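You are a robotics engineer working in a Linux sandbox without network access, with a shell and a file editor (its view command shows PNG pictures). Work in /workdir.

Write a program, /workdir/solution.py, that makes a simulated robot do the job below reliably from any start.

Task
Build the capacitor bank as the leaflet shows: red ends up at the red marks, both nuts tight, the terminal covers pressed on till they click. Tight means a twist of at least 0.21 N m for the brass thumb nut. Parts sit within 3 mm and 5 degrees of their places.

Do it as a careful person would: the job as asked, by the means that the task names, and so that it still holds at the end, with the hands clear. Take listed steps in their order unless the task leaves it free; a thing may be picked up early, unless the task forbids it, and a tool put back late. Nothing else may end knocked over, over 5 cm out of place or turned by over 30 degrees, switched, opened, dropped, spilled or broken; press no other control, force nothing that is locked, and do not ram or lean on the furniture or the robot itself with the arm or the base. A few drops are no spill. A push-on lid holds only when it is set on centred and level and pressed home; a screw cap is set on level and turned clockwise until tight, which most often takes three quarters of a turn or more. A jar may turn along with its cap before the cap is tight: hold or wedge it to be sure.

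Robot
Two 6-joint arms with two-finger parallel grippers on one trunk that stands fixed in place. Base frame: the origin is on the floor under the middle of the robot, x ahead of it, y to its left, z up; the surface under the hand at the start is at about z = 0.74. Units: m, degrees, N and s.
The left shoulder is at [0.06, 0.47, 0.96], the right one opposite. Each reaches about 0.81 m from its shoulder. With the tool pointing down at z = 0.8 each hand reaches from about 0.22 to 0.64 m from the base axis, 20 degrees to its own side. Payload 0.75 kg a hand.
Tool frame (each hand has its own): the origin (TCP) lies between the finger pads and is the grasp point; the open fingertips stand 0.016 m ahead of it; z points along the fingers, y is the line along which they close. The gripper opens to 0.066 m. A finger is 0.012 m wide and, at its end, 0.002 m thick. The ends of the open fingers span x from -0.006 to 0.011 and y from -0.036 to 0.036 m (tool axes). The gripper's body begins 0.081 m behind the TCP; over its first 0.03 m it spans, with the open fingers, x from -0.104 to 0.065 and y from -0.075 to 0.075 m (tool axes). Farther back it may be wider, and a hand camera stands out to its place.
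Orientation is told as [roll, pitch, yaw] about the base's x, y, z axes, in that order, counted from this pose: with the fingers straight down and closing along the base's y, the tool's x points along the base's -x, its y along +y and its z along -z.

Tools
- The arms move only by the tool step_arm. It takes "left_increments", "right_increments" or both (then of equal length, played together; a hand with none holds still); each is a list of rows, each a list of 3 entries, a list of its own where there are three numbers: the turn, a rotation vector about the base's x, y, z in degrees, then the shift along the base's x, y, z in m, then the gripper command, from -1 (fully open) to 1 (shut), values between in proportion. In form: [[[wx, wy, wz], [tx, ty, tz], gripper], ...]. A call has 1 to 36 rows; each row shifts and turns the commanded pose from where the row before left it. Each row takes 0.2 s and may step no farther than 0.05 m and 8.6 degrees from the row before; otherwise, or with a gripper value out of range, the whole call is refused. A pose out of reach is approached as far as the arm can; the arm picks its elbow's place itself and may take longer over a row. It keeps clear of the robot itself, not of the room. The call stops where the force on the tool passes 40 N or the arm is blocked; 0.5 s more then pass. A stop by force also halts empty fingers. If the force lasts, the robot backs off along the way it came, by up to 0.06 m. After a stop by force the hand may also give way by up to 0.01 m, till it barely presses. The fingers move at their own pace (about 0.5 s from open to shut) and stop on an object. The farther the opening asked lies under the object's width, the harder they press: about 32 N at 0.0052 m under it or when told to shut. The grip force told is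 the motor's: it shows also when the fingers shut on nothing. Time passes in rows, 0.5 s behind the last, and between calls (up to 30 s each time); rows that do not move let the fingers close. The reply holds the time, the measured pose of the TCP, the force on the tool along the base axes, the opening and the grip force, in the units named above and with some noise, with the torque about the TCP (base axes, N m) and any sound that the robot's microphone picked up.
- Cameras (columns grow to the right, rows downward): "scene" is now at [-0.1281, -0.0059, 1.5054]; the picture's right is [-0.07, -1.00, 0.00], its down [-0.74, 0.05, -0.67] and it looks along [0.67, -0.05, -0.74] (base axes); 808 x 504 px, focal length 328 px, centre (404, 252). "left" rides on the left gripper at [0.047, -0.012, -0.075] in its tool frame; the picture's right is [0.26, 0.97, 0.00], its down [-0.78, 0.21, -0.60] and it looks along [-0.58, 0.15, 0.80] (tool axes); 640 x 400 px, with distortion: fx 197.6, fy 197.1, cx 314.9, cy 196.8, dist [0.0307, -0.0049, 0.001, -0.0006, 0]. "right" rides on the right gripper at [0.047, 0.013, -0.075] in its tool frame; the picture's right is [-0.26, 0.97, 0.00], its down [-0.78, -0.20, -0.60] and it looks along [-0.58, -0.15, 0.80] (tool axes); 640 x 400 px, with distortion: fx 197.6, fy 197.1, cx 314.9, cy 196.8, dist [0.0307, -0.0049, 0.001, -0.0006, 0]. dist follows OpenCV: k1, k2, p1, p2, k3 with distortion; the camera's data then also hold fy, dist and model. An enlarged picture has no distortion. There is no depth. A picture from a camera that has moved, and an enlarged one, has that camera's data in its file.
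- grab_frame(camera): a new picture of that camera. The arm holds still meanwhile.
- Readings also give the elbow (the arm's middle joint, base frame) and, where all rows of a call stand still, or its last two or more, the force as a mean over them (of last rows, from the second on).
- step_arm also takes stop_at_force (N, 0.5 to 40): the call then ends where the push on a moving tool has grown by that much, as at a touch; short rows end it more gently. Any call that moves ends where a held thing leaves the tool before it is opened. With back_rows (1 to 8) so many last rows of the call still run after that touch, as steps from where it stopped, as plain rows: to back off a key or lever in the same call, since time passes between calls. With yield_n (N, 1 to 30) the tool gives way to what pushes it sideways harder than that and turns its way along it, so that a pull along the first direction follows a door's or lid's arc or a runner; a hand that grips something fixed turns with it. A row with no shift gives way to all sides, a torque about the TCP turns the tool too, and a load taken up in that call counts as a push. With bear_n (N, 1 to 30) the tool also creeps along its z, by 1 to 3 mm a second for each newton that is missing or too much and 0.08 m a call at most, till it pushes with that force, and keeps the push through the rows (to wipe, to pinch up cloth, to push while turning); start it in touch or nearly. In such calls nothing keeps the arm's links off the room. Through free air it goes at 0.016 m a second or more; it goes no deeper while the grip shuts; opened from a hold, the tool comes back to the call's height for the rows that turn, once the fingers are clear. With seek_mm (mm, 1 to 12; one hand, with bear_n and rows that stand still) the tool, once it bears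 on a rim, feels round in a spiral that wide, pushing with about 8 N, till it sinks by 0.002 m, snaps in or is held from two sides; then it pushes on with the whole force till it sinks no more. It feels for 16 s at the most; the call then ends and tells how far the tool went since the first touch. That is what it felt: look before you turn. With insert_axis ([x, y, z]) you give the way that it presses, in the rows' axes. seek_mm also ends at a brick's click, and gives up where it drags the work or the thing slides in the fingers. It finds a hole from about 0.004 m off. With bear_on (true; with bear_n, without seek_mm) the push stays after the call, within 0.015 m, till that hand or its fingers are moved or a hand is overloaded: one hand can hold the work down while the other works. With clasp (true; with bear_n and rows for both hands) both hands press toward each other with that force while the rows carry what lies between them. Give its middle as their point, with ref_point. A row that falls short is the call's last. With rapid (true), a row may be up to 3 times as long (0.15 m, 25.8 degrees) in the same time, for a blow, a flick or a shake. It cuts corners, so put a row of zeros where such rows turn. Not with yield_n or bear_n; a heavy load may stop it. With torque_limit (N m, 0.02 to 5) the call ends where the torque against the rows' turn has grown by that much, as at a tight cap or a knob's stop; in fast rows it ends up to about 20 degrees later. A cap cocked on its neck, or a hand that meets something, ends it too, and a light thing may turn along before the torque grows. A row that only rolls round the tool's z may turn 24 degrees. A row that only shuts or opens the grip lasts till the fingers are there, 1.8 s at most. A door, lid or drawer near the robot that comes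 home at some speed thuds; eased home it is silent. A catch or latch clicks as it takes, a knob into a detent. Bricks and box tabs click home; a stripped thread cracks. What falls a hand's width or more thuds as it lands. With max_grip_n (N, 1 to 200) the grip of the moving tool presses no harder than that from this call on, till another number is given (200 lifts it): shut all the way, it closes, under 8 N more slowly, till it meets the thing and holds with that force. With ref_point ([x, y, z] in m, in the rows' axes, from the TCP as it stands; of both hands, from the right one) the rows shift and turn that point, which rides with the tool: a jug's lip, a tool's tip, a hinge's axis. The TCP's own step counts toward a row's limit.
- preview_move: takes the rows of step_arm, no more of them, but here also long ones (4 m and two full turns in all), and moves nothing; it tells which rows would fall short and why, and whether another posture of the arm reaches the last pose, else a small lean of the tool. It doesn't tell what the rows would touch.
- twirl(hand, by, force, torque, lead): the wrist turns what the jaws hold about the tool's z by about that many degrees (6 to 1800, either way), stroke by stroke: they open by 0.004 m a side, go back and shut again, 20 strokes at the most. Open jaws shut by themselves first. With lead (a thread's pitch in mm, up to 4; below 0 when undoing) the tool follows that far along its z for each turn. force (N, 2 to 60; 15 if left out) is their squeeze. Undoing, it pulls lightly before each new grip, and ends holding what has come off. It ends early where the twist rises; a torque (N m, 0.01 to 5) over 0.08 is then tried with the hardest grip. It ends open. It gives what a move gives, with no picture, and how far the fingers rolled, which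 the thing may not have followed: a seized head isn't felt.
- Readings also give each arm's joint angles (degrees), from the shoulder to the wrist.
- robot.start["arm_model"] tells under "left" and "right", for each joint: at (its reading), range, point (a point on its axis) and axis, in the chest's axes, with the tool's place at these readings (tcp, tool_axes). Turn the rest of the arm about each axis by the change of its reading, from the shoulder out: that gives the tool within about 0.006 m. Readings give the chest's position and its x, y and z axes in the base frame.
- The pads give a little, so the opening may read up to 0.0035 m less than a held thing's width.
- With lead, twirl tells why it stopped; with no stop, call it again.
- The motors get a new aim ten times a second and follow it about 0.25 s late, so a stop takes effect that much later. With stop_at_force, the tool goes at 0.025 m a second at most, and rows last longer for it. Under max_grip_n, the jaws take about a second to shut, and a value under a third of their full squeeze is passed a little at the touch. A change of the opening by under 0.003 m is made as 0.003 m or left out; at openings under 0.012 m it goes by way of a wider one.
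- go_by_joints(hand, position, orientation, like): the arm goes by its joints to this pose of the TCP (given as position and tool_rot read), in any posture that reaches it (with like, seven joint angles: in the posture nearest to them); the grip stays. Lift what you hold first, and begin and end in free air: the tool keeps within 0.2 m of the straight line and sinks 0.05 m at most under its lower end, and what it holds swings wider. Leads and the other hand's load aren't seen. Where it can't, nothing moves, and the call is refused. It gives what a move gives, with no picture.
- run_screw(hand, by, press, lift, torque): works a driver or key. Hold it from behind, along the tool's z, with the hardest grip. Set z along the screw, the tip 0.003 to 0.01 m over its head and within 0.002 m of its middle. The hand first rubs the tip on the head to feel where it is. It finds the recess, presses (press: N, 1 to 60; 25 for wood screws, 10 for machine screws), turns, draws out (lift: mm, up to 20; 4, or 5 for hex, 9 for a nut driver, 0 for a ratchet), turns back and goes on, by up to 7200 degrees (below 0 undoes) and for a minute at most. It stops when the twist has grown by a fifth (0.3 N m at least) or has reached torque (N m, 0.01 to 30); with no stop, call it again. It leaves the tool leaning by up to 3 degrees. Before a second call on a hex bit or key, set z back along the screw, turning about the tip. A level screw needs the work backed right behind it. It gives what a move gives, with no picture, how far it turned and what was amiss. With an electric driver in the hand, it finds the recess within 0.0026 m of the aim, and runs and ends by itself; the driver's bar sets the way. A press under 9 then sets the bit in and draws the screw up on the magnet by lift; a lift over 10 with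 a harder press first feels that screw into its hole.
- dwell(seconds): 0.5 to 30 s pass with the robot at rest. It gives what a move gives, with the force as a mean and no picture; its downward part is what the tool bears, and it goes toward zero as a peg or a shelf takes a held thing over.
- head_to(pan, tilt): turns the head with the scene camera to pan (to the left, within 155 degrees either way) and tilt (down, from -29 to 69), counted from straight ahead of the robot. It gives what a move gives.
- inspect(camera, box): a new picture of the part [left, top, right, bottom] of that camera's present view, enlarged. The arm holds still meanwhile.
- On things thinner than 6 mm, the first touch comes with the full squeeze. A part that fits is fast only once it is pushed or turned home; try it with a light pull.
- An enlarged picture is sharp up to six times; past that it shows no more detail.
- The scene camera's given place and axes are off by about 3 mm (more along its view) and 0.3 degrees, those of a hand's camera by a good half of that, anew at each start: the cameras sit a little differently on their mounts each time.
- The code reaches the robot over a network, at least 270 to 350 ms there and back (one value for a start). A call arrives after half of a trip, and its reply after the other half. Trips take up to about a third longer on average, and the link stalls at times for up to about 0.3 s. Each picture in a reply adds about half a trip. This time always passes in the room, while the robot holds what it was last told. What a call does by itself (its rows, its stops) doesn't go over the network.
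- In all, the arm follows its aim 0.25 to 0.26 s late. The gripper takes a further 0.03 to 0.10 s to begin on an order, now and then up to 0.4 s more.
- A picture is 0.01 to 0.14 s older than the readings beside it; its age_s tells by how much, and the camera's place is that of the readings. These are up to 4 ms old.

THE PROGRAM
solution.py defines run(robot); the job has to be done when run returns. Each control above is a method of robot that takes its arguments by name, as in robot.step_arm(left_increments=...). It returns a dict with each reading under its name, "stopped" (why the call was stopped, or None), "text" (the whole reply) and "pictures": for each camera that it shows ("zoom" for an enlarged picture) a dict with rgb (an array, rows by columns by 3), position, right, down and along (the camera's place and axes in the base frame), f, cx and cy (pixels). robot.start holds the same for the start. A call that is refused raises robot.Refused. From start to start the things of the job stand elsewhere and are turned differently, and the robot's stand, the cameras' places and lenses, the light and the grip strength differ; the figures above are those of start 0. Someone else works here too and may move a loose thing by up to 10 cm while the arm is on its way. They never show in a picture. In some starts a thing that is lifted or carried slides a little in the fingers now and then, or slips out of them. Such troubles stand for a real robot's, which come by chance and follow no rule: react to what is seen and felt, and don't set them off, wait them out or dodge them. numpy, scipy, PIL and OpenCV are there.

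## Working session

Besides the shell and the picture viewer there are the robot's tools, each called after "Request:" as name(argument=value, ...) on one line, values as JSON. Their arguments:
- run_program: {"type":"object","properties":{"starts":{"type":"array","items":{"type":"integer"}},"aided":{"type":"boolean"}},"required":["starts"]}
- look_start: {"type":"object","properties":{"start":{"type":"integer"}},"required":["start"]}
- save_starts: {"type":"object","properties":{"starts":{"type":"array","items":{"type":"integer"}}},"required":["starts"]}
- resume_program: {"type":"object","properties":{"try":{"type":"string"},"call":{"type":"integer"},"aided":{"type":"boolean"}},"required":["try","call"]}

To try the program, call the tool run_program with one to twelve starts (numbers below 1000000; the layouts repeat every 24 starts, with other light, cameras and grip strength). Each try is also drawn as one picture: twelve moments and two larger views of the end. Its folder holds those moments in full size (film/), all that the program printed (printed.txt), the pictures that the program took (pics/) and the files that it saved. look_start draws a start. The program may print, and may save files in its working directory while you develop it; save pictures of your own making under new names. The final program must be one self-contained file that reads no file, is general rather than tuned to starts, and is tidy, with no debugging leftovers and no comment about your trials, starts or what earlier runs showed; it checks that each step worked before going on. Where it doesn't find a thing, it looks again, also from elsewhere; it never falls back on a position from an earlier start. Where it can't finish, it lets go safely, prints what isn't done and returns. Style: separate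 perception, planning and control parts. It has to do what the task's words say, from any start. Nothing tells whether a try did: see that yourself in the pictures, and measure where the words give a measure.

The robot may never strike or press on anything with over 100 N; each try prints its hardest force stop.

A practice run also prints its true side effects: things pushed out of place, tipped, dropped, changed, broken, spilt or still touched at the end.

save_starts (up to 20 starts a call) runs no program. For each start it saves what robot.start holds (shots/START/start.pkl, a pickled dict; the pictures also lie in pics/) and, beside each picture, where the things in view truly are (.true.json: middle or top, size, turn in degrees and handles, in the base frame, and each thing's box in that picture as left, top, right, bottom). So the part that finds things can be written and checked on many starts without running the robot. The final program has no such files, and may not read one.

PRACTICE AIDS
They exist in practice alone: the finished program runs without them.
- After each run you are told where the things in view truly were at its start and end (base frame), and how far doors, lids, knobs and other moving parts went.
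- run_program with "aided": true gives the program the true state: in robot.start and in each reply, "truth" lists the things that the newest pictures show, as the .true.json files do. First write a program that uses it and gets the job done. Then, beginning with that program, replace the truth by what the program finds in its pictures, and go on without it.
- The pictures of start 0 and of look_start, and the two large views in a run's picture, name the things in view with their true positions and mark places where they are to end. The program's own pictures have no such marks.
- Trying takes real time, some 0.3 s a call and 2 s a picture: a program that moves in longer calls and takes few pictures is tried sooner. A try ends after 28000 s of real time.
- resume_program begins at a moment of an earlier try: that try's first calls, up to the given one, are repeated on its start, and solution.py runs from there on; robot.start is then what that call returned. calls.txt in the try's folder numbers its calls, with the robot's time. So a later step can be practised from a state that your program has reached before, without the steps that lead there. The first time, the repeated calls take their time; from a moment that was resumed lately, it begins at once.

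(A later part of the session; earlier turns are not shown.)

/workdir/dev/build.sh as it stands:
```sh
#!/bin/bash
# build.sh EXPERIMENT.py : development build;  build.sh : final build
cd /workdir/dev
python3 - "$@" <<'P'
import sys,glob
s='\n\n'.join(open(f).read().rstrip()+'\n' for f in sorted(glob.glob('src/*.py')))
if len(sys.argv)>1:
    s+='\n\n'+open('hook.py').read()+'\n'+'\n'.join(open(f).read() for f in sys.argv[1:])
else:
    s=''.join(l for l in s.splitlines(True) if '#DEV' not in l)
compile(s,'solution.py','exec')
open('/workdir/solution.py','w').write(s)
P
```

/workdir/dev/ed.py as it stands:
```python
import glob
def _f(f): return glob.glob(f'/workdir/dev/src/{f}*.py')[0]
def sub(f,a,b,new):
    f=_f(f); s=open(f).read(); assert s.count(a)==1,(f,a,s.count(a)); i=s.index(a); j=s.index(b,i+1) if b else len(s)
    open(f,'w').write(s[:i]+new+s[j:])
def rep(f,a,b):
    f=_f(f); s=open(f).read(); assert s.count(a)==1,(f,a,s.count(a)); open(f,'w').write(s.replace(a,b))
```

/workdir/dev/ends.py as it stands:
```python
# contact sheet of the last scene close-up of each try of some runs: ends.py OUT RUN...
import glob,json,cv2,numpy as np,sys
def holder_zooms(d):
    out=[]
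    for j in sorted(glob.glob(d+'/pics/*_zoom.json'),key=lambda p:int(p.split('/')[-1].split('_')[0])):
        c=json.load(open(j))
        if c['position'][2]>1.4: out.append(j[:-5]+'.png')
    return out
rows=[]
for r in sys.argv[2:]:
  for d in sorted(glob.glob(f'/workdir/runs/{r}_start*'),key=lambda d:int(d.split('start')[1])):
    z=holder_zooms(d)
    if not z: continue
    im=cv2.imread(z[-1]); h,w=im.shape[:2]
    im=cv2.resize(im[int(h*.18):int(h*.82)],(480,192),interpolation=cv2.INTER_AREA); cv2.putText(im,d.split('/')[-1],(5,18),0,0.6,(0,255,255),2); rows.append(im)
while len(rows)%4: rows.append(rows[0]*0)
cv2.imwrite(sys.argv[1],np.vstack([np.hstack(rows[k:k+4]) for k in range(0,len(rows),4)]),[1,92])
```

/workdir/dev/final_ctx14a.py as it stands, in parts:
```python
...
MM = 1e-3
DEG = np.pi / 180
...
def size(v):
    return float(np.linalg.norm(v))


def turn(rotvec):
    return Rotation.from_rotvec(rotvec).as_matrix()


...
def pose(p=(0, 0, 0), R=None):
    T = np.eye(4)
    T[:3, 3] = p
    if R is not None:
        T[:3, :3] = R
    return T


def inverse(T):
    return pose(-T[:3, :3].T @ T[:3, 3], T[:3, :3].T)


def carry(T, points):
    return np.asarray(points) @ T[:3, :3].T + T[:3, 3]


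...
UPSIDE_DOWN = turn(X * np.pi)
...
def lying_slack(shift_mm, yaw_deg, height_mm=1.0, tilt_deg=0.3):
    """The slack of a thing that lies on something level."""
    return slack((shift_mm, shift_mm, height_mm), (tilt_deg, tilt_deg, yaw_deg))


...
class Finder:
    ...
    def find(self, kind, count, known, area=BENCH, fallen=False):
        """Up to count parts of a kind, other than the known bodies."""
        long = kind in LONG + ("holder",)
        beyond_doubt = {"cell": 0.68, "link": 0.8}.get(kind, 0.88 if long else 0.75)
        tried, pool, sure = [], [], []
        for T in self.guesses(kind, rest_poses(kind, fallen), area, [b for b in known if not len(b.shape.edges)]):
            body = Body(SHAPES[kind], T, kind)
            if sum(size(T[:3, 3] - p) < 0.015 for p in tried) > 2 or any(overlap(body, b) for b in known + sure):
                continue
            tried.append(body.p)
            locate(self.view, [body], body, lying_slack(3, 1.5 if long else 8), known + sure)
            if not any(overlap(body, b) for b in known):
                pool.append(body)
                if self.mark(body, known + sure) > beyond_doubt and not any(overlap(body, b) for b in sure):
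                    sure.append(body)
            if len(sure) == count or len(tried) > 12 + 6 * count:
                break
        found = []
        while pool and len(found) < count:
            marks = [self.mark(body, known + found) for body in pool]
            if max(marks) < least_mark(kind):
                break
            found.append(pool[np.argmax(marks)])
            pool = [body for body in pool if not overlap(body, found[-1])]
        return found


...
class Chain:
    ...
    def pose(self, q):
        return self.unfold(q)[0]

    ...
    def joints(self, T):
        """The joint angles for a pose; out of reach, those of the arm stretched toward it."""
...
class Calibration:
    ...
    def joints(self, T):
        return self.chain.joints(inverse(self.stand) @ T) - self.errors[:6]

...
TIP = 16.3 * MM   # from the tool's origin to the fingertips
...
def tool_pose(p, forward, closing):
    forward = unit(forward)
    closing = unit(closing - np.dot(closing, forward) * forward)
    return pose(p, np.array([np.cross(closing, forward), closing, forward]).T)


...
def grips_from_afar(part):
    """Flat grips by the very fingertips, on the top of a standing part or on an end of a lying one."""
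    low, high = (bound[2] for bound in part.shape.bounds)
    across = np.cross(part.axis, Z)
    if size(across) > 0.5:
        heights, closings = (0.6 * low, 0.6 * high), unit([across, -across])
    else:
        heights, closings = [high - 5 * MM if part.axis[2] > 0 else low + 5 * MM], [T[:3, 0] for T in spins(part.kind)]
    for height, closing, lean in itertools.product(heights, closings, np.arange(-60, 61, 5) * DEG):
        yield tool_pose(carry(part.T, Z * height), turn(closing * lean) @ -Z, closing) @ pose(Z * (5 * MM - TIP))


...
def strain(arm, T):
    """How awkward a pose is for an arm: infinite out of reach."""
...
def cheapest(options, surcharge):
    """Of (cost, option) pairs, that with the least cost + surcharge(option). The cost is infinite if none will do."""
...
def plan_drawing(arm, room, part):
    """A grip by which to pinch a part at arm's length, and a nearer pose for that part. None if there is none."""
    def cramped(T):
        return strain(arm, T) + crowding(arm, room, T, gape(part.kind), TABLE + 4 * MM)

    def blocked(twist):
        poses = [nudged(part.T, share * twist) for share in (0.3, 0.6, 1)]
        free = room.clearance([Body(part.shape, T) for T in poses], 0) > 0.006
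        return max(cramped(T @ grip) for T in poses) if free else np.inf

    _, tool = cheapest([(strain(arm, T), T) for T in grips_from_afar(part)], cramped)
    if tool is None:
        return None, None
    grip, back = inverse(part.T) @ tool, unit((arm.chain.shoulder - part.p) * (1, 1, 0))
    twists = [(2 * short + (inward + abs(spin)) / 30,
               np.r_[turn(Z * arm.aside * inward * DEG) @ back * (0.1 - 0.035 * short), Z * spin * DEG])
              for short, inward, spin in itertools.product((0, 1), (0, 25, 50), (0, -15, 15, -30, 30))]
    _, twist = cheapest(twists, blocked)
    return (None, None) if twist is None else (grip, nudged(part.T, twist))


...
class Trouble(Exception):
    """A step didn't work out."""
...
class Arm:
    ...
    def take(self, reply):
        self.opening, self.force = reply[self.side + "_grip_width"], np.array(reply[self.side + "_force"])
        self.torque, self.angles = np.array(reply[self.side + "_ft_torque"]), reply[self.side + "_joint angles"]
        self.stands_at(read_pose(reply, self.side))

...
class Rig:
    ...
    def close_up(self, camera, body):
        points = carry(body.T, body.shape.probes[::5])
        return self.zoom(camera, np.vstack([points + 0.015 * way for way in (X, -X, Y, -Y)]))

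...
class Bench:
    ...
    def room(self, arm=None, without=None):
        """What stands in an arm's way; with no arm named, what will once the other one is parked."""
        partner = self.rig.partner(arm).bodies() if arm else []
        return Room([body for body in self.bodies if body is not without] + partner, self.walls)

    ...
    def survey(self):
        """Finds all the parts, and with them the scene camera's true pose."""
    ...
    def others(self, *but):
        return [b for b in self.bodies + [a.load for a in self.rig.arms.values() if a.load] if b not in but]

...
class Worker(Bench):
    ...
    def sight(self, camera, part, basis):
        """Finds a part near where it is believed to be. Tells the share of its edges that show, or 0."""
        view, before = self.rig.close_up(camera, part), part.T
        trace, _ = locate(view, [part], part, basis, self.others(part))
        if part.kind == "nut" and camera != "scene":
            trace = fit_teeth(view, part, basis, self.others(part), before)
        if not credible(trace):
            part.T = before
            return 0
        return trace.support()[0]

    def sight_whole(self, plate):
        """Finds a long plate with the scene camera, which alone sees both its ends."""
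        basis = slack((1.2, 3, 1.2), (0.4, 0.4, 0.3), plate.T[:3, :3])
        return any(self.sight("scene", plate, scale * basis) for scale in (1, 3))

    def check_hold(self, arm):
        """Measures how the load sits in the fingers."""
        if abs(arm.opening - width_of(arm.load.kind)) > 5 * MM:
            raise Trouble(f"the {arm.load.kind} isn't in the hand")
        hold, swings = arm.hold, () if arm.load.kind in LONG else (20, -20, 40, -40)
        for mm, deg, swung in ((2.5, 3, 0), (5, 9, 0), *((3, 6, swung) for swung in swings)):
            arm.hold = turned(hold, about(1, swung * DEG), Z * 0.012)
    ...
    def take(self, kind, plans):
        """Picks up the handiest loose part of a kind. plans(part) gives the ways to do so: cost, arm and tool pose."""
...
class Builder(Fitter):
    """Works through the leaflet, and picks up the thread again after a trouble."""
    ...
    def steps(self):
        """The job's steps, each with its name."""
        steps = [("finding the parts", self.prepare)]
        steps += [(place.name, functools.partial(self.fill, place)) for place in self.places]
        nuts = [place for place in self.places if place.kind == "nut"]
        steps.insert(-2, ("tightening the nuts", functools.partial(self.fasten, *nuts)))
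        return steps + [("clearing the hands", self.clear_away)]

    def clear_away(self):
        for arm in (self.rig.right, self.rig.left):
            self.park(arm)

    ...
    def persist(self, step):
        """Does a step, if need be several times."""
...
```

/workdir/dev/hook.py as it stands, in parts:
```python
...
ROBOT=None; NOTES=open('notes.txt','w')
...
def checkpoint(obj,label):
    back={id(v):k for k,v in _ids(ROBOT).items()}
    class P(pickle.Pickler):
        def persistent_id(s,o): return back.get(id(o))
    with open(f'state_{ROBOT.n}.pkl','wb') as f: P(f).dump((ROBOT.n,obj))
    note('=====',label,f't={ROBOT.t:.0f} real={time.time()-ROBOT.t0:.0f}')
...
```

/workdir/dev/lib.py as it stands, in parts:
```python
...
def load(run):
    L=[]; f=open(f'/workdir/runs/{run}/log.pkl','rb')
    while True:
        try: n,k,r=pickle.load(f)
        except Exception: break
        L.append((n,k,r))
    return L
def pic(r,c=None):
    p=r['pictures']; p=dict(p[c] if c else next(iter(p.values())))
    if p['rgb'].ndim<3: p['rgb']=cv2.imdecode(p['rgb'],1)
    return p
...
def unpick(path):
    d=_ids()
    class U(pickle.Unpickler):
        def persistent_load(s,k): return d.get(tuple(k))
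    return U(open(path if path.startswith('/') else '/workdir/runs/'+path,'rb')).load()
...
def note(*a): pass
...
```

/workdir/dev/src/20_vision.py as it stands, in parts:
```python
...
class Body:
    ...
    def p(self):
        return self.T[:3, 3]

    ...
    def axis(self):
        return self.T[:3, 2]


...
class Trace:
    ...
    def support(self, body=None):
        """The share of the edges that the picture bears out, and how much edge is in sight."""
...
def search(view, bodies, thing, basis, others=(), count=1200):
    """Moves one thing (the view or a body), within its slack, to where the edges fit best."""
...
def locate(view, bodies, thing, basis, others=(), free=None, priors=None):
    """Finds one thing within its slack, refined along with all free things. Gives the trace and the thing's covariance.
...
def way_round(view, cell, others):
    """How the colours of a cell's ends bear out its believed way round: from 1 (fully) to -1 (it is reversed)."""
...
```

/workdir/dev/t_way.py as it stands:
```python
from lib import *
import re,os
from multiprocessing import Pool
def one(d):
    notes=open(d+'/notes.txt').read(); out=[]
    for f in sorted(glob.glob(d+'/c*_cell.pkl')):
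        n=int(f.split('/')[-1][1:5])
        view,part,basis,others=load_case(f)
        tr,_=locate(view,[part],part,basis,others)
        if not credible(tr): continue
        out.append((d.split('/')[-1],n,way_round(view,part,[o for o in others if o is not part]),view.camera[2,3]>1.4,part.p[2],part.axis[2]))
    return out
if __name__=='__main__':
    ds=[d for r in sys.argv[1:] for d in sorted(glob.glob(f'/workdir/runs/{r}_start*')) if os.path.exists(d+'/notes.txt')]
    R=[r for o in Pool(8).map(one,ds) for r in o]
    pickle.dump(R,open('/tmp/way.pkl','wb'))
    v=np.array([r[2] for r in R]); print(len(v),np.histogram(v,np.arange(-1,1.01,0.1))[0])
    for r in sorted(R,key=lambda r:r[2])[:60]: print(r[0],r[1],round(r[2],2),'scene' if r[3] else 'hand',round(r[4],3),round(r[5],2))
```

```bash
cd /workdir/dev; cat > /tmp/e14c.py <<'EOF'
from ed import *
rep('25', '''            locate(self.view, [body], body, lying_slack(3, 1.5 if long else 8), known + sure)
''', '''            locate(self.view, [body], body, lying_slack(3, 1.5 if long else 8), known + sure)
            if kind == "cell" and way_round(self.view, body, known + sure) < 0:
                body.T = body.T @ pose(R=UPSIDE_DOWN)
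                locate(self.view, [body], body, lying_slack(3, 8), known + sure)
''')
rep('75', '''            part.T = before
            return 0
        return trace.support()[0]
''', '''            part.T = before
            return 0
        if part.kind == "cell":
            self.check_ends(view, part)
        return trace.support()[0]

    def check_ends(self, view, cell):
        """Makes sure that a cell's red end is where it is believed to be. Its edges fit either way round."""
        note("  way round", round(way_round(view, cell, self.others(cell)), 2))  #DEV
        if way_round(view, cell, self.others(cell)) < -0.4:
            cell.T, arm = cell.T @ pose(R=UPSIDE_DOWN), self.rig.laden
            if arm and arm.load is cell:
                arm.hold = inverse(arm.T) @ cell.T
            raise Trouble("a cell is the other way round")
''')
EOF
PYTHONPATH=. python3 /tmp/e14c.py
cat > t_survey.py <<'EOF'
from lib import *
import lib,os
from multiprocessing import Pool
def head(run,n=16):
    L=[]; f=open(f'/workdir/runs/{run}/log.pkl','rb')
    for _ in range(n): L.append(pickle.load(f))
    return L
class Replay:
    Refused=RuntimeError
    def __init__(s,L): s.start=L[0][2]; s.L=iter(L[1:])
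    def __getattr__(s,name):
        def call(**k):
            for n,_,r in s.L:
                if n==name: break
            r=dict(r)
            if r.get('pictures'): r['pictures']={c:pic(r,c) for c in r['pictures']}
            return r
        return call
def one(run):
    L=head(run); B=Builder(Replay(L)); k=next(i for i,l in enumerate(L) if l[0]=='head_to')
    for a in B.rig.arms.values(): a.take(L[k][2])
    views=[]; pan=B.rig.panorama; B.rig.panorama=lambda a: views.append(pan(a)) or views[-1]
    t=time.time(); B.survey(); t=time.time()-t
    _,old=unpick(sorted(glob.glob(f'/workdir/runs/{run}/state_*.pkl'),key=lambda f:int(f.split('_')[-1][:-4]))[1])
    out=[]
    for c in [b for b in B.loose if b.kind=='cell']:
        o=min([b for b in old.loose if b.kind=='cell'],key=lambda b:size(b.p-c.p))
        out.append(f"{way_round(views[0],c,B.others(c)):.2f}"+('' if o.axis@c.axis>0.99 and size(o.p-c.p)<0.003 else f'<CHANGED {o.axis@c.axis:.2f} {size(o.p-c.p)*1e3:.1f}mm>'))
    return run,len(B.loose),round(t),' '.join(out)
if __name__=='__main__':
    ds=[d.split('/')[-1] for r in sys.argv[1:] for d in sorted(glob.glob(f'/workdir/runs/{r}_start*')) if os.path.exists(d+'/log.pkl')]
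    for r in Pool(2).imap(one,ds): print(*r,flush=True)
EOF
time python3 t_survey.py 051 042 040
```

```text
051_start100 19 23 0.91 0.83 0.97 0.97 0.97 0.97
051_start102 19 34 0.84 0.82 0.97 0.97 0.97 0.97
051_start103 19 21 0.93 0.84 0.94 0.97 0.97 0.97
051_start104 19 35 0.83 0.95 0.81 0.97 0.97 0.97
051_start106 19 36 0.93 0.91 0.97 0.97 0.94 0.97
051_start112 19 22 0.93 0.79 0.97 0.97 0.97 0.97
051_start116 19 38 0.86 0.91 0.84 0.97 0.97 0.97
051_start118 19 35 0.93 0.91 0.97 0.96 0.94 0.97
051_start119 19 32 0.72<CHANGED -1.00 0.1mm> 0.61 0.80 0.97 0.97 0.97
051_start97 19 23 0.94 0.96 0.93 0.97 0.97 0.97
051_start98 19 21 0.84 0.97 0.97 0.85 0.97 0.93
051_start99 19 21 0.97 0.89 0.82 0.97 0.97 0.96
042_start41 19 37 0.96 0.79 0.97 0.94 0.97 0.97
042_start42 19 37 0.92 0.93 0.94 0.97 0.97 0.97
042_start43 19 25 0.95 0.97 0.87 0.97 0.97 0.97
042_start46 19 27 0.93 0.97 0.97 0.97 0.91 0.97
042_start49 19 24 0.96 0.93 0.93 0.97 0.97 0.97
042_start50 19 23 0.83 0.97 0.97 0.92 0.81 0.97
042_start51 19 36 0.96 0.82 0.88 0.97 0.97 0.97
042_start53 19 26 0.94 0.87 0.97 0.97 0.97 0.97
040_start28 19 23 0.87 0.91 0.97 0.97 0.97 0.97
040_start32 19 25 0.82 0.97 0.91 0.80 0.94 0.97
040_start36 19 40 0.96 0.96 0.94 0.97 0.97 0.97
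040_start38 19 30 0.93 0.82 0.87 0.97 0.97 0.97
040_start39 19 23 0.96 0.76 0.97 0.93 0.97 0.97
040_start40 19 21 0.94 0.84 0.97 0.97 0.97 0.97
040_start44 19 24 0.85 0.93 0.83 0.97 0.97 0.97
040_start47 19 26 0.68 0.76<CHANGED -1.00 0.1mm> 0.80 0.97 0.97 0.97
real	6m38.201s
user	12m34.550s
sys	0m1.584s
```

```bash
cd /workdir/dev; grep -n "way_round\|check_ends" src/*; python3 ends.py /tmp/ends3.jpg 040 042; python3 t_way.py 042 040 | head -45
```

```text
src/20_vision.py:333:def way_round(view, cell, others):
src/25_finder.py:166:            if kind == "cell" and way_round(self.view, body, known + sure) < 0:
src/75_work.py:54:            self.check_ends(view, part)
src/75_work.py:57:    def check_ends(self, view, cell):
src/75_work.py:59:        note("  way round", round(way_round(view, cell, self.others(cell)), 2))  #DEV
src/75_work.py:60:        if way_round(view, cell, self.others(cell)) < -0.4:
1125 [  9   6   2   0   0   0   2   0   0   0   0   0   2   3   3  12  57 172 220 637]
040_start47 532 -0.97 hand 0.799 -1.0
040_start47 470 -0.97 hand 0.874 -0.02
040_start47 500 -0.97 hand 0.875 -0.76
040_start47 502 -0.96 hand 0.875 -0.76
040_start47 509 -0.96 hand 0.873 -0.76
040_start47 494 -0.93 hand 0.848 0.77
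040_start47 468 -0.91 hand 0.874 -0.01
040_start47 526 -0.91 hand 0.799 -1.0
040_start47 516 -0.9 hand 0.819 -1.0
040_start47 513 -0.9 hand 0.831 -1.0
040_start47 485 -0.89 hand 0.85 0.76
040_start47 487 -0.88 hand 0.85 0.76
040_start47 465 -0.86 hand 0.792 -0.01
040_start47 457 -0.81 hand 0.763 0.0
040_start47 459 -0.8 hand 0.763 0.0
040_start47 498 -0.77 hand 0.876 -0.76
040_start47 483 -0.74 hand 0.85 0.77
040_start47 472 -0.35 hand 0.873 -0.02
040_start47 479 -0.32 hand 0.872 -0.01
042_start51 227 0.22 hand 0.796 0.01
040_start47 214 0.22 hand 0.908 -0.03
040_start32 465 0.33 hand 0.873 0.01
040_start39 317 0.38 hand 0.869 -0.76
040_start39 422 0.4 hand 0.84 -0.76
042_start49 201 0.42 hand 0.914 -0.01
042_start42 192 0.44 hand 0.915 -0.01
042_start50 499 0.48 hand 0.84 -0.77
040_start32 458 0.51 hand 0.873 0.02
042_start42 253 0.52 hand 0.87 -0.76
040_start44 509 0.54 hand 0.874 -0.01
040_start28 324 0.56 hand 0.811 -1.0
040_start39 220 0.57 hand 0.824 -1.0
040_start36 418 0.58 hand 0.916 -0.01
040_start28 334 0.58 hand 0.808 -1.0
042_start49 395 0.59 hand 0.799 -1.0
042_start42 374 0.59 hand 0.799 -1.0
040_start28 356 0.59 hand 0.808 -1.0
040_start36 361 0.6 hand 0.843 -0.76
042_start49 383 0.6 hand 0.815 -1.0
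042_start43 359 0.6 hand 0.838 -0.76
042_start49 380 0.61 hand 0.804 -1.0
042_start42 361 0.61 hand 0.817 -1.0
040_start28 410 0.61 hand 0.812 -1.0
042_start49 261 0.62 hand 0.84 -0.75
```

View /tmp/ends3.jpg

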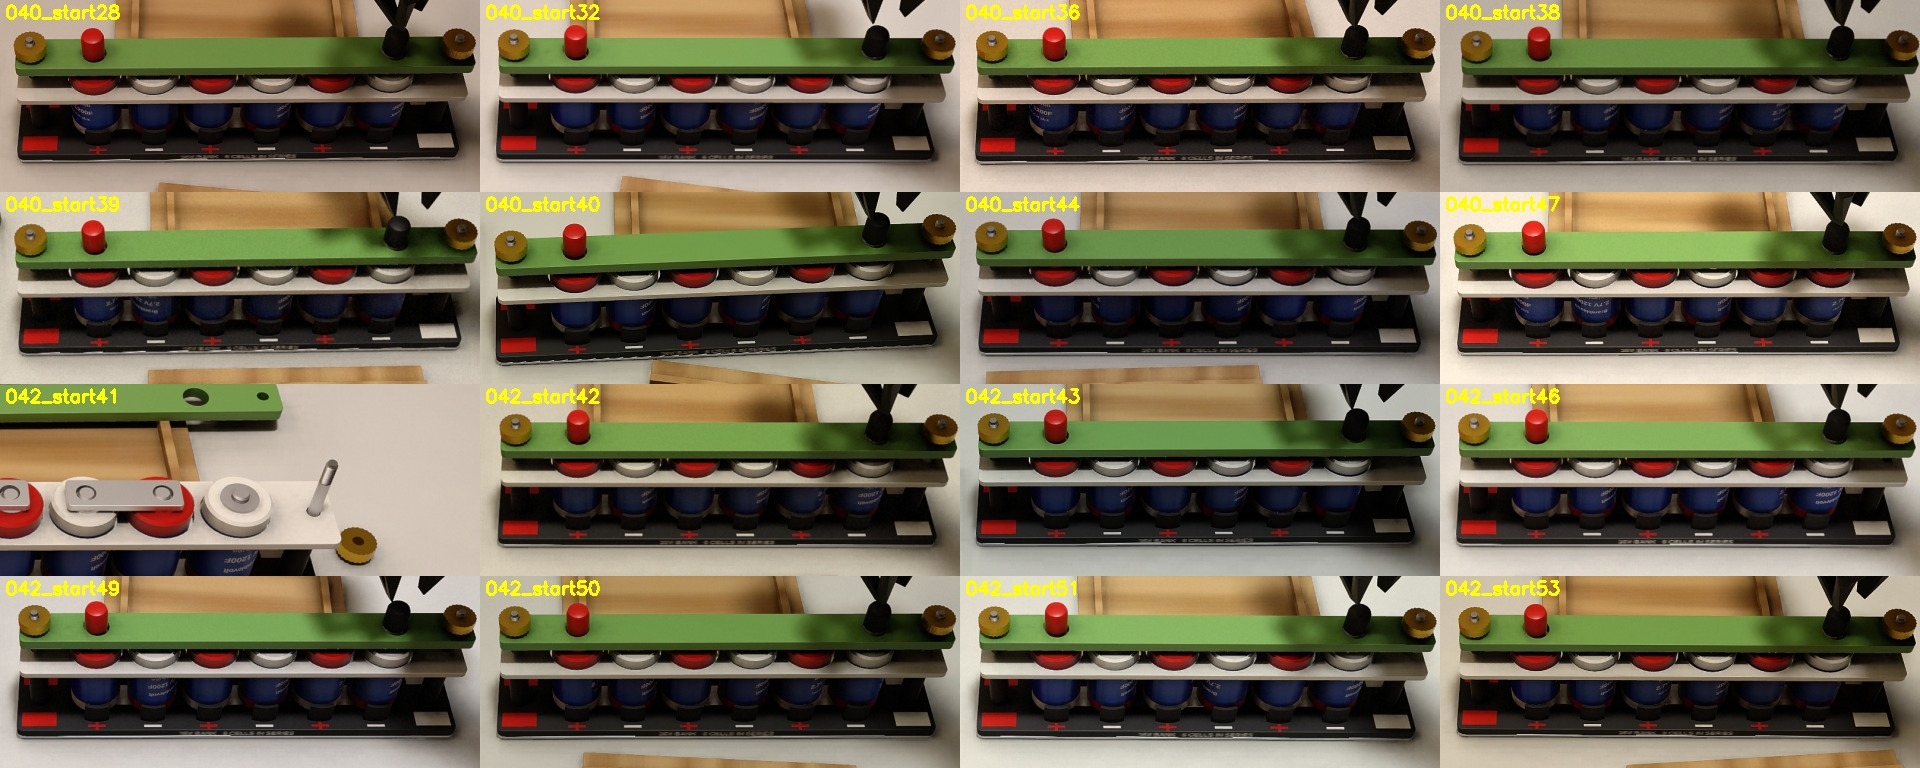

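```bash
cd /workdir/dev; awk '/===== white terminal/{f=1} /===== clamp bar/{f=0} f' ../runs/043_start41/notes.txt | cut -c1-190 | head -60; grep -n "white terminal" ../runs/042_start41/notes.txt | cut -c1-150 | head; cat exp43.py; grep -h "errors" ../runs/051*/notes.txt | cut -c1-125 | sed -n '2~2p'
```

```text
19:[12] white terminal [0.93] 1 [ 0.72 -0.42  0.74]
612:[625] ===== white terminal t=1085 real=1383
617:[628] sight right white terminal 0.06 306 [ 1.3  2.4  0.  -0.   0.  -0. ] sd [0.1 0.1 0.1 0.2 0.2 4. ]
618:[628] TROUBLE the white terminal isn't where it was
624:[643]   still white terminal 0.0 [ 0.72 -0.42  0.74]
629:[643] white terminal [0.26 0.25 0.23] 19 [ 0.65 -0.01  0.74]
630:[643] white terminal [0.26 0.25 0.23] 19 [ 0.25 -0.36  0.75]
631:[644] sight scene white terminal 0.28 172 [ 0.5 -0.4  0.6 -0.6 -2.3 -0. ] sd [1.  0.4 1.  1.  0.8 2.1]
632:[645] sight scene white terminal 0.28 172 [ 0.5 -0.2  0.8  0.8 -3.7  0.1] sd [2.7 1.1 3.  1.3 1.  7.1]
633:[645] TROUBLE no white terminal is in sight
def job(robot):
    B=restore('/workdir/runs/042_start41/state_628.pkl')
    name,step=B.steps()[B.number]
    B.recover(False)
    B.persist(step); note('===== END',f't={ROBOT.t:.0f} real={time.time()-ROBOT.t0:.0f}')
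[50] errors [ 1.03  0.34 -0.44 -1.41 -0.34  0.69 -0.19 -0.21  1.08 -0.12  0.54  0.06 -0.88  0.35 -0.56 -0.09  0.26  0.4 ] [0.
[49] errors [ 0.03  0.34  0.01 -0.09  0.44  1.58  0.32  0.31 -0.87  0.38  0.91  0.14  0.24  0.34  0.41  0.36  0.28  0.02] [0.
[39] errors [-1.59 -0.03 -0.1   2.02  0.15  2.48 -0.97  0.2  -0.27  0.66  0.32  0.22 -0.1  -0.51  0.11  0.57 -0.02 -0.63] [0.
[39] errors [-0.46  0.2  -0.05  0.87  0.16  0.74 -1.15  0.44  0.34 -0.21 -0.07  0.06  0.16 -0.21  0.16  0.29  0.19 -0.18] [0.
[39] errors [-0.25  0.17 -0.42  0.37 -0.09  0.8   0.84 -0.32 -0.49 -0.02 -0.53  0.07 -0.19 -0.25  0.4   0.6   0.59 -0.11] [0.
[39] errors [-0.17 -0.06 -0.27  0.23  0.44  0.32  0.13 -0.11  0.61 -0.15 -0.94  0.02  0.05 -0.29  0.02  0.59  0.57 -0.06] [0.
[39] errors [ 0.09  0.38 -0.46 -0.39 -0.85 -0.16 -0.16  0.81 -0.14  0.78  0.73 -0.01 -0.62  0.44  0.08  0.34  0.68  0.04] [0.
[39] errors [ 0.32  0.06 -0.11 -0.3  -0.35 -2.22  0.53  0.06 -0.75  0.74  0.3  -0.2   0.48 -0.26  0.18  0.38  0.42  0.11] [0.
[50] errors [ 0.6   0.25 -0.59 -0.54 -0.53 -0.62 -1.07 -0.39  0.09  0.24  0.24 -0.06  0.1   0.09  0.25  0.17  0.74  0.25] [0.
[39] errors [-0.47  0.22 -0.68  0.5  -0.71  0.27  0.25  0.42 -0.    0.09  1.11  0.03 -0.97  0.32 -0.08  1.04  1.1  -0.18] [0.
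[39] errors [ 0.58  0.17  0.15 -0.82  1.16 -0.28 -0.23  0.72  0.47  0.16 -0.4  -0.03  0.68 -0.32  0.18 -0.41  0.22  0.22] [0.
[39] errors [-0.02  0.29  0.09  0.1   0.36 -0.55  0.52 -0.7  -0.67  0.38  0.32 -0.05  0.1   0.11  0.3  -0.04 -0.11 -0.01] [0.
```

```bash
cd /workdir/dev; cut -c1-190 ../runs/043_start41/notes.txt | head -60; grep -n "WIDER\|BENCH" src/* | cut -c1-160
```

```text
[633] travel right 1 [-1.  -0.6  1.2  0.  -0.3 -0. ] q [-36.38 -25.93 111.13  -0.7   95.9  -36.94]
[635] travel left 1 [ 0.2 -0.4  2.5  0.1 -0.3  0.3] q [ 11.84 -36.28 117.74  -3.    95.18   9.16]
[643]   tracked 4 [  0.91 239.09] [-0. -0.  0.  0.  0. -0.] [ 474.61 -128.06  754.02]
[643]   still bar 0.97 [ 0.65 -0.14  0.76]
[643]   still white terminal 0.0 [ 0.72 -0.42  0.74]
[643]   still nut 0.96 [ 0.45 -0.51  0.74]
[643]   still nut 0.93 [ 0.51 -0.37  0.74]
[643]   still red cover 1.0 [ 0.45 -0.37  0.74]
[643]   still black cover 1.0 [ 0.39 -0.49  0.74]
[643] white terminal [0.94] 1 [ 0.81 -0.41  0.74]
[643] take inf left [ 0.81 -0.41  0.74]
[644] travel right 1 [ 0.8 -1.1 -0.5 -0.  -0.1 -0.1] q [  1.85  64.42  45.81  34.42  19.93 -42.11]
[645] sight right white terminal 0.91 289 [ 0.5 -0.5  0.7 -0.2  0.2 -0.9] sd [0.  0.  0.  0.1 0.1 3.7]
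[646]   down 0.018 [ 0.2 -1.2 -1.   0.4 -1.   0.3]
[647] sight right white terminal 0.88 269 [-0.4  0.3  0.3  0.  -0.1  0. ] sd [0.1 0.  0.  0.1 0.1 1.5]
[648]   down 0.007 [-0.8 -0.7 -1.4  0.4  0.4  0.4]
[649]   down 0.002 [-1.6 -0.5 -5.1  0.3  0.5  0.5]
[650]   down 0 [ 0.6 -0.5 -0.5  0.1 -0.5  0.3]
[652]   draw 6.1000000000000005 [ 11.2  -1.3 -11.2] [-1.9  0.8 -6.7  0.2  0.5  0.1] [  2.03  68.9   44.83  40.63  17.1  -48.33]
[653]   draw 6.3 [ 20.6   0.3 -12.3] [-1.2  0.9 -3.6 -0.2  0.3  0. ] [ -0.45  58.51  66.29  81.64  19.59 -96.4 ]
[654]   draw 6.3 [ 17.8   0.4 -11.3] [-0.   1.2 -1.8 -0.3  0.1 -0.1] [  -3.24   51.94   80.34   94.13   27.51 -116.72]
[655]   draw 6.3 [-15.2   1.    8.6] [-0.   0.6  0.  -0.   0.2 -0.1] [  -3.38   52.57   80.07   94.72   27.84 -117.26]
[656]   draw 6.3 [-14.5   1.   10.9] [ 2.5  0.4  4.1  0.1 -0.1 -0.2] [  -3.38   52.94   79.44   94.91   27.86 -117.36]
[658] TROUBLE no white terminal can be gripped
[658] ===== trouble t=1151 real=43
[663] travel right 1 [-2.1  3.5 -2.9  0.7  0.  -0. ] q [-36.04 -26.18 112.11  -0.31  95.83 -36.55]
[665] travel left 1 [-0.9 -0.2 -0.2 -0.3  0.3 -0.4] q [ 12.3  -36.14 118.17  -3.27  95.22  10.2 ]
[673]   tracked 4 [  0.91 238.34] [-0. -0.  0.  0. -0. -0.] [ 474.61 -128.06  754.02]
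[673]   still bar 0.97 [ 0.65 -0.14  0.76]
[673]   still nut 0.96 [ 0.45 -0.51  0.74]
[673]   still nut 0.93 [ 0.51 -0.37  0.74]
[673]   still red cover 1.0 [ 0.45 -0.37  0.74]
[673]   still black cover 1.0 [ 0.39 -0.49  0.74]
[673]   still white terminal 0.94 [ 0.71 -0.42  0.74]
[673] take 1.6804612240950003 right [ 0.71 -0.42  0.74]
[674] travel right 1 [ 0.4  2.4 -0.1  0.   0.1  0. ] q [  2.89  55.3   52.42   9.    50.2  -23.87]
[675] bearings right 0.00 0 [0. 0. 0. 0. 0. 0.] sd [5.1 5.  4.5 0.9 0.8 0.8]
[675]   NO BEARINGS
[676] sight right white terminal 0.90 310 [ 1.4 -1.5 -0.4 -0.1 -0.4  1.2] sd [0.  0.  0.1 0.1 0.1 3.1]
[677]   down 0.018 [ 0.1  1.1  1.3 -1.2  0.4 -0. ]
[678] sight right white terminal 0.92 302 [ 0.2  0.2 -0.1  0.   0.3 -0.1] sd [0.  0.  0.1 0.1 0.1 1.5]
[679]   down 0.007 [ 0.2  0.3  0.7 -1.2 -0.  -0.3]
[680]   down 0.002 [ 0.1  1.1 -1.1 -0.9  0.  -0.5]
[681]   down 0 [-0.9  1.3  0.6 -1.   0.4 -0.4]
[682]   again [ 1.2  1.   2.1 -1.  -0.3 -0.5]
[683]   again [ 1.3  0.9  2.1 -1.  -0.3 -0.5]
[684]   again [-0.8  0.8  1.3 -1.1  0.3 -0.3]
[685]   again [-0.2  0.5  1.2 -1.1  0.1 -0.3]
[686] grasp white terminal 16.6 [-20.8  -0.2   3.5] [-0.4  0.4  1.1 -1.1  0.1 -0.3]
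[688] sight right white terminal 0.90 238 [ 0.1 -0.  -0.1 -0.   0.4 -0. ] sd [0.  0.  0.1 0.1 0.2 0.6]
[689] travel right 2 [ 3.4 -1.   3.3  0.1 -0.6 -0.1] q [ 20.83  15.34 105.97  21.62  41.13 -54.88]
[690] bearings right 0.68 486 [-0.2  1.   0.5 -0.1  0.2 -0. ] sd [0.2 0.1 0.2 0.1 0.1 0.1]
[691] sight right white terminal 0.88 240 [-0.1 -0.1  0.3  0.5 -0.4  0. ] sd [0.  0.  0.1 0.1 0.1 0.6]
[693] bearings right 0.70 426 [-0.2 -0.1  0.1 -0.1  0.1 -0.2] sd [0.2 0.1 0.2 0.1 0.1 0.1]
[694] sight right white terminal 0.92 240 [-0.  -0.   0.  -0.1  0.  -0. ] sd [0.  0.  0.1 0.1 0.1 0.6]
[695] aim [0. 0. 0.]
[696]   line 0.006500000000000001 [ 0.8 -0.3  1.2] [-0.1  1.2  0.4]
[697]   line 0.006500000000000001 [-0.3  0.4 -0.4] [0.  1.5 0.4]
[698]   sink 3.0 [0. 0.] [-0.5  0.1  4.  -0.   1.7  0.5]
[699]   sink 3.0 [0. 0.] [-0.1  0.3  0.5  0.6  0.2  0.1]
src/25_finder.py:6:BENCH = np.array([[0.20, -0.66], [0.78, 0.40]])   # the corners of the stretch of table that is searched first
src/25_finder.py:7:WIDER = BENCH + [(0, -0.02), (0.12, 0.1)]         # and of that searched for a part that has been moved or lost
src/25_finder.py:71:    spots = np.stack(np.meshgrid(*np.linspace(*BENCH, 60).T, [TABLE]), -1).reshape(-1, 3)
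src/25_finder.py:155:    def find(self, kind, count, known, area=BENCH, fallen=False):
src/70_job.py:63:            view = self.rig.panorama(BENCH)
src/70_job.py:126:        view = self.rig.panorama(WIDER)
src/70_job.py:143:        for arm, ys in zip((self.rig.right, self.rig.left), np.split(np.linspace(*WIDER[:, 1], 5)[:-1], 2)):
src/70_job.py:148:            for corner in itertools.product(np.linspace(*WIDER[:, 0], 3)[:-1], ys):
src/70_job.py:149:                area = corner + np.array([(0, 0), np.ptp(WIDER, axis=0) / (2, 4)])
src/70_job.py:153:    def find_missing(self, view, area=WIDER):
```

```bash
cd /workdir/dev; cat > t_far.py <<'EOF'
from lib import *
import re
for run in ('051_start104','051_start100','051_start118','051_start97','051_start112','051_start119'):
    n=re.search(r'\[(\d+)\] ===== white terminal',open(f'/workdir/runs/{run}/notes.txt').read())[1]
    _,B=unpick(f'{run}/state_{n}.pkl')
    arm=B.rig.right; arm.aside=-1; B.rig.left.aside=1
    part=next(p for p in B.loose if p.kind=='white terminal')
    lo,hi=0.78,0.84
    for _ in range(6):
        x=(lo+hi)/2; part.T=pose((x,-0.463,0.74)); t=time.time()
        g,goal=plan_drawing(arm,B.room(without=part),part); t=time.time()-t
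        if goal is None: hi=x
        else: lo=x; q=(arm.calibration.joints(part.T@g)/DEG).round(1); dt=t
    print(run,'max x',round(lo,4),q,round(dt,1),'s')
EOF
python3 t_far.py
cat > /tmp/e14d.py <<'EOF'
from ed import *
rep('50', '''    """Flat grips by the very fingertips, on the top of a standing part or on an end of a lying one."""''',
 '''    """Flat grips by the very fingertips, on the top of a standing part or on an end of a lying one, each with a cost.

    The shallower a pinch is, the farther it reaches and the less surely it holds.
    """''')
rep('50', '''    for height, closing, lean in itertools.product(heights, closings, np.arange(-60, 61, 5) * DEG):
        yield tool_pose(carry(part.T, Z * height), turn(closing * lean) @ -Z, closing) @ pose(Z * (5 * MM - TIP))
''', '''    for height, closing, lean in itertools.product(heights, closings, np.arange(-64, 65, 2) * DEG):
        T = tool_pose(carry(part.T, Z * height), turn(closing * lean) @ -Z, closing)
        for cost, depth in ((0, 5), (10, 3.5), (20, 2), (40, 0.5)):
            yield cost, T @ pose(Z * (depth * MM - TIP))
''')
rep('50', '''cheapest([(strain(arm, T), T) for T in grips_from_afar(part)], cramped)''', '''cheapest([(cost + strain(arm, T), T) for cost, T in grips_from_afar(part)], cramped)''')
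EOF
PYTHONPATH=. python3 /tmp/e14d.py; echo after; python3 t_far.py
```

```text
051_start104 max x 0.8091 [ -3.5  69.9  46.6  71.4  16.3 -84.5] 0.3 s
051_start100 max x 0.7988 [ -5.5  70.   46.1  75.8  18.  -82.8] 0.3 s
051_start118 max x 0.8119 [ -4.3  69.9  46.3  73.7  17.5 -77.5] 0.3 s
051_start97 max x 0.7969 [ -3.7  69.7  46.6  71.6  18.5 -82.9] 0.3 s
051_start112 max x 0.8091 [ -3.8  69.8  46.9  73.7  16.  -83.9] 0.3 s
051_start119 max x 0.8072 [ -4.9  69.8  46.8  74.8  17.9 -81. ] 0.3 s
after
051_start104 max x 0.8156 [ 1.2 70.  40.9 -4.8 16.6  1.1] 0.6 s
051_start100 max x 0.8072 [-0.7 69.9 41.9  2.1 14.9  0.3] 0.6 s
051_start118 max x 0.8203 [ 0.4 69.9 41.8 -3.  14.8  8.6] 0.6 s
051_start97 max x 0.8063 [ 1.  70.  41.8 -3.4 15.7  1.5] 0.6 s
051_start112 max x 0.8156 [ 1.  69.8 41.2 -2.9 16.1  2.1] 0.6 s
051_start119 max x 0.8166 [-0.2 70.  41.9 -0.4 15.   3.6] 0.6 s
```

```bash
cd /workdir/dev; cat > exp53.py <<'EOF'
def job(robot):
    import os
    s=int(os.getcwd().split('start')[-1].split('/')[0]) if 'start' in os.getcwd() else -1
    B=Builder(robot)
    for number,(name,step) in enumerate(B.steps()):
        B.number=number; checkpoint(B,name); B.persist(step)
        if number==0 and s==119:
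            cells=[c for c in B.loose if c.kind=='cell']
            for c in (next(c for c in cells if abs(c.axis[2])<0.5),next(c for c in cells if abs(c.axis[2])>0.5)):
                c.T=c.T@pose(R=UPSIDE_DOWN); note('REVERSED BELIEF',c.p)
        if name==('spacer' if s in (119,134) else 'white terminal'): break
    B.clear_away(); B.rig.close_up('scene',B.holder)
    note('===== END',f't={ROBOT.t:.0f} real={time.time()-ROBOT.t0:.0f}')
EOF
./build.sh exp53.py
```

```text
(no output)
```

Request:
run_program(starts=[119,134,137,161,185])

```text
start 119: the program ran to its end; ended at 1070 s after 596 calls; force stops 0; side effects: none; picture: runs/053_start119/film.png
truly, at the start (base frame, m): capacitor cell middle [0.687, 0.242, 0.763], turned 131.0 degrees; capacitor cell middle [0.418, 0.283, 0.792], turned 70.0 degrees; capacitor cell middle [0.306, 0.089, 0.763], turned -31.0 degrees; capacitor cell middle [0.337, 0.212, 0.792], turned 98.0 degrees; capacitor cell middle [0.577, 0.205, 0.763], turned 78.0 degrees; capacitor cell middle [0.494, 0.277, 0.792], turned 126.0 degrees; link bar middle [0.302, -0.005, 0.756], turned -2.0 degrees; link bar middle [0.3, -0.057, 0.756], turned -5.0 degrees; link bar middle [0.297, -0.109, 0.756], turned -3.0 degrees; link bar middle [0.295, -0.161, 0.756], turned -1.0 degrees; link bar middle [0.292, -0.213, 0.756], turned -4.0 degrees; cell spacer middle [0.52, -0.08, 0.759], turned -90.0 degrees; clamp bar middle [0.597, -0.08, 0.761], turned -90.0 degrees; red terminal middle [0.608, -0.336, 0.756], turned -66.0 degrees; white terminal middle [0.502, -0.354, 0.756], turned 7.0 degrees; red terminal cover middle [0.305, -0.335, 0.751], turned -126.0 degrees
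truly, at the end (base frame, m):

start 134: the program ran to its end; ended at 1012 s after 568 calls; force stops 0; side effects: none; picture: runs/053_start134/film.png
truly, at the start (base frame, m): capacitor cell middle [0.306, 0.183, 0.763], turned -67.0 degrees; capacitor cell middle [0.481, 0.239, 0.792], turned 71.0 degrees; capacitor cell middle [0.35, 0.053, 0.763], turned -88.0 degrees; capacitor cell middle [0.4, 0.168, 0.792], turned 99.0 degrees; capacitor cell middle [0.674, 0.201, 0.763], turned 38.0 degrees; capacitor cell middle [0.557, 0.234, 0.792], turned 127.0 degrees; link bar middle [0.335, -0.032, 0.756], turned 0.0 degrees; link bar middle [0.334, -0.084, 0.756], turned -3.0 degrees; link bar middle [0.332, -0.136, 0.756], turned -1.0 degrees; link bar middle [0.331, -0.188, 0.756], turned 1.0 degrees; link bar middle [0.33, -0.24, 0.756], turned -2.0 degrees; cell spacer middle [0.56, -0.148, 0.759], turned -91.0 degrees; clamp bar middle [0.637, -0.149, 0.761], turned -91.0 degrees; red terminal middle [0.397, -0.352, 0.756], turned -112.0 degrees; white terminal middle [0.481, -0.399, 0.756], turned 150.0 degrees; red terminal cover middle [0.358, -0.297, 0.751], turned 97.0 degrees
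truly, at the end (base frame, m): capacitor cell middle [0.471, -0.052, 0.799], turned 150.0 degrees; capacitor cell middle [0.471, -0.105, 0.799], turned 51.0 degrees; capacitor cell middle [0.471, -0.156, 0.799], turned 150.0 degrees; capacitor cell middle [0.47, 0.001, 0.799], turned -10.0 degrees; capacitor cell middle [0.472, -0.259, 0.799], turned 150.0 degrees; capacitor cell middle [0.471, -0.208, 0.799], turned 177.0 degrees; link bar middle [0.471, -0.026, 0.756], turned 90.0 degrees; link bar middle [0.334, -0.084, 0.756], turned -3.0 degrees; link bar middle [0.471, -0.13, 0.756], turned 90.0 degrees; link bar middle [0.331, -0.188, 0.756], turned 1.0 degrees; link bar middle [0.471, -0.234, 0.756], turned 90.0 degrees; cell spacer middle [0.471, -0.13, 0.821], turned -90.0 degrees; clamp bar middle [0.637, -0.149, 0.761], turned -91.0 degrees; red terminal middle [0.397, -0.352, 0.756], turned -112.0 degrees; white terminal middle [0.481, -0.399, 0.756], turned 150.0 degrees; red terminal cover middle [0.358, -0.297, 0.751], turned 97.0 degrees

start 137: the program ran to its end; ended at 1278 s after 772 calls; force stops 0; side effects: none; picture: runs/053_start137/film.png
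truly, at the start (base frame, m): capacitor cell middle [0.325, 0.231, 0.763], turned 75.0 degrees; capacitor cell middle [0.471, 0.228, 0.792], turned 74.0 degrees; capacitor cell middle [0.624, 0.16, 0.763], turned -41.0 degrees; capacitor cell middle [0.395, 0.152, 0.792], turned 102.0 degrees; capacitor cell middle [0.547, 0.152, 0.792], turned -64.0 degrees; capacitor cell middle [0.547, 0.228, 0.792], turned 130.0 degrees; link bar middle [0.343, -0.107, 0.756], turned -5.0 degrees; link bar middle [0.338, -0.159, 0.756], turned -8.0 degrees; link bar middle [0.333, -0.211, 0.756], turned -6.0 degrees; link bar middle [0.328, -0.262, 0.756], turned -4.0 degrees; link bar middle [0.323, -0.314, 0.756], turned -7.0 degrees; cell spacer middle [0.569, -0.144, 0.759], turned -90.0 degrees; clamp bar middle [0.646, -0.143, 0.761], turned -90.0 degrees; red terminal middle [0.589, -0.44, 0.756], turned 24.0 degrees; white terminal middle [0.719, -0.422, 0.756], turned 178.0 degrees; red terminal cover middle [0.443, -0.372, 0.751], turned 46.0 degrees
truly, at the end (base frame, m): capacitor cell middle [0.472, -0.155, 0.799], turned 151.0 degrees; capacitor cell middle [0.471, 0.002, 0.799], turned -124.0 degrees; capacitor cell middle [0.472, -0.26, 0.799], turned 119.0 degrees; capacitor cell middle [0.471, -0.103, 0.799], turned 18.0 degrees; capacitor cell middle [0.471, -0.052, 0.799], turned 35.0 degrees; capacitor cell middle [0.472, -0.207, 0.799], turned 14.0 degrees; link bar middle [0.471, -0.025, 0.756], turned 90.0 degrees; link bar middle [0.472, -0.078, 0.841], turned 90.0 degrees; link bar middle [0.472, -0.13, 0.756], turned 90.0 degrees; link bar middle [0.472, -0.182, 0.841], turned 90.0 degrees; link bar middle [0.472, -0.234, 0.756], turned 90.0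 degrees; cell spacer middle [0.472, -0.129, 0.821], turned -90.0 degrees; clamp bar middle [0.646, -0.143, 0.761], turned -90.0 degrees; red terminal middle [0.472, 0.002, 0.855], turned 35.0 degrees; white terminal middle [0.473, -0.26, 0.855], turned -146.0 degrees; red terminal cover middle [0.443, -0.372, 0.751], turned 46.0 degrees

start 161: the program ran to its end; ended at 1286 s after 712 calls; force stops 0; side effects: none; picture: runs/053_start161/film.png
truly, at the start (base frame, m): capacitor cell middle [0.325, 0.231, 0.763], turned 75.0 degrees; capacitor cell middle [0.471, 0.228, 0.792], turned 74.0 degrees; capacitor cell middle [0.624, 0.161, 0.763], turned -41.0 degrees; capacitor cell middle [0.395, 0.152, 0.792], turned 102.0 degrees; capacitor cell middle [0.547, 0.152, 0.792], turned -64.0 degrees; capacitor cell middle [0.547, 0.228, 0.792], turned 130.0 degrees; link bar middle [0.343, -0.107, 0.756], turned -5.0 degrees; link bar middle [0.338, -0.159, 0.756], turned -8.0 degrees; link bar middle [0.333, -0.211, 0.756], turned -6.0 degrees; link bar middle [0.328, -0.262, 0.756], turned -4.0 degrees; link bar middle [0.323, -0.314, 0.756], turned -7.0 degrees; cell spacer middle [0.569, -0.143, 0.759], turned -90.0 degrees; clamp bar middle [0.646, -0.143, 0.761], turned -90.0 degrees; red terminal middle [0.589, -0.44, 0.756], turned 24.0 degrees; white terminal middle [0.719, -0.422, 0.756], turned 178.0 degrees; red terminal cover middle [0.443, -0.372, 0.751], turned 46.0 degrees
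truly, at the end (base frame, m): capacitor cell middle [0.472, -0.155, 0.799], turned 150.0 degrees; capacitor cell middle [0.472, 0.001, 0.799], turned -126.0 degrees; capacitor cell middle [0.471, -0.26, 0.799], turned 119.0 degrees; capacitor cell middle [0.472, -0.103, 0.799], turned 5.0 degrees; capacitor cell middle [0.471, -0.051, 0.799], turned 40.0 degrees; capacitor cell middle [0.472, -0.208, 0.799], turned -6.0 degrees; link bar middle [0.471, -0.026, 0.756], turned 90.0 degrees; link bar middle [0.471, -0.077, 0.841], turned 90.0 degrees; link bar middle [0.472, -0.129, 0.756], turned 90.0 degrees; link bar middle [0.471, -0.182, 0.841], turned 90.0 degrees; link bar middle [0.472, -0.234, 0.756], turned 90.0 degrees; cell spacer middle [0.472, -0.129, 0.821], turned -90.0 degrees; clamp bar middle [0.646, -0.143, 0.761], turned -90.0 degrees; red terminal middle [0.472, 0.001, 0.855], turned 46.0 degrees; white terminal middle [0.472, -0.259, 0.855], turned -159.0 degrees; red terminal cover middle [0.443, -0.372, 0.751], turned 46.0 degrees

start 185: the program ran to its end; ended at 1250 s after 718 calls; force stops 0; side effects: none; picture: runs/053_start185/film.png
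truly, at the start (base frame, m): capacitor cell middle [0.325, 0.231, 0.763], turned 75.0 degrees; capacitor cell middle [0.471, 0.228, 0.792], turned 74.0 degrees; capacitor cell middle [0.624, 0.161, 0.763], turned -41.0 degrees; capacitor cell middle [0.395, 0.152, 0.792], turned 102.0 degrees; capacitor cell middle [0.547, 0.152, 0.792], turned -64.0 degrees; capacitor cell middle [0.547, 0.228, 0.792], turned 130.0 degrees; link bar middle [0.343, -0.107, 0.756], turned -5.0 degrees; link bar middle [0.338, -0.159, 0.756], turned -8.0 degrees; link bar middle [0.333, -0.211, 0.756], turned -6.0 degrees; link bar middle [0.328, -0.262, 0.756], turned -4.0 degrees; link bar middle [0.323, -0.314, 0.756], turned -7.0 degrees; cell spacer middle [0.569, -0.143, 0.759], turned -90.0 degrees; clamp bar middle [0.646, -0.143, 0.761], turned -90.0 degrees; red terminal middle [0.589, -0.44, 0.756], turned 24.0 degrees; white terminal middle [0.719, -0.422, 0.756], turned 178.0 degrees; red terminal cover middle [0.443, -0.372, 0.751], turned 46.0 degrees
truly, at the end (base frame, m): capacitor cell middle [0.472, -0.155, 0.799], turned 150.0 degrees; capacitor cell middle [0.472, -0.207, 0.799], turned 64.0 degrees; capacitor cell middle [0.472, -0.259, 0.799], turned 120.0 degrees; capacitor cell middle [0.472, 0.001, 0.799], turned 6.0 degrees; capacitor cell middle [0.471, -0.051, 0.799], turned 162.0 degrees; capacitor cell middle [0.471, -0.103, 0.799], turned -17.0 degrees; link bar middle [0.471, -0.025, 0.756], turned 90.0 degrees; link bar middle [0.472, -0.077, 0.841], turned 90.0 degrees; link bar middle [0.471, -0.129, 0.756], turned 90.0 degrees; link bar middle [0.472, -0.18, 0.841], turned 90.0 degrees; link bar middle [0.472, -0.233, 0.756], turned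 90.0 degrees; cell spacer middle [0.472, -0.129, 0.821], turned -90.0 degrees; clamp bar middle [0.646, -0.143, 0.761], turned -90.0 degrees; red terminal middle [0.473, 0.002, 0.855], turned 42.0 degrees; white terminal middle [0.473, -0.259, 0.855], turned -140.0 degrees; red terminal cover middle [0.443, -0.372, 0.751], turned 46.0 degrees
```

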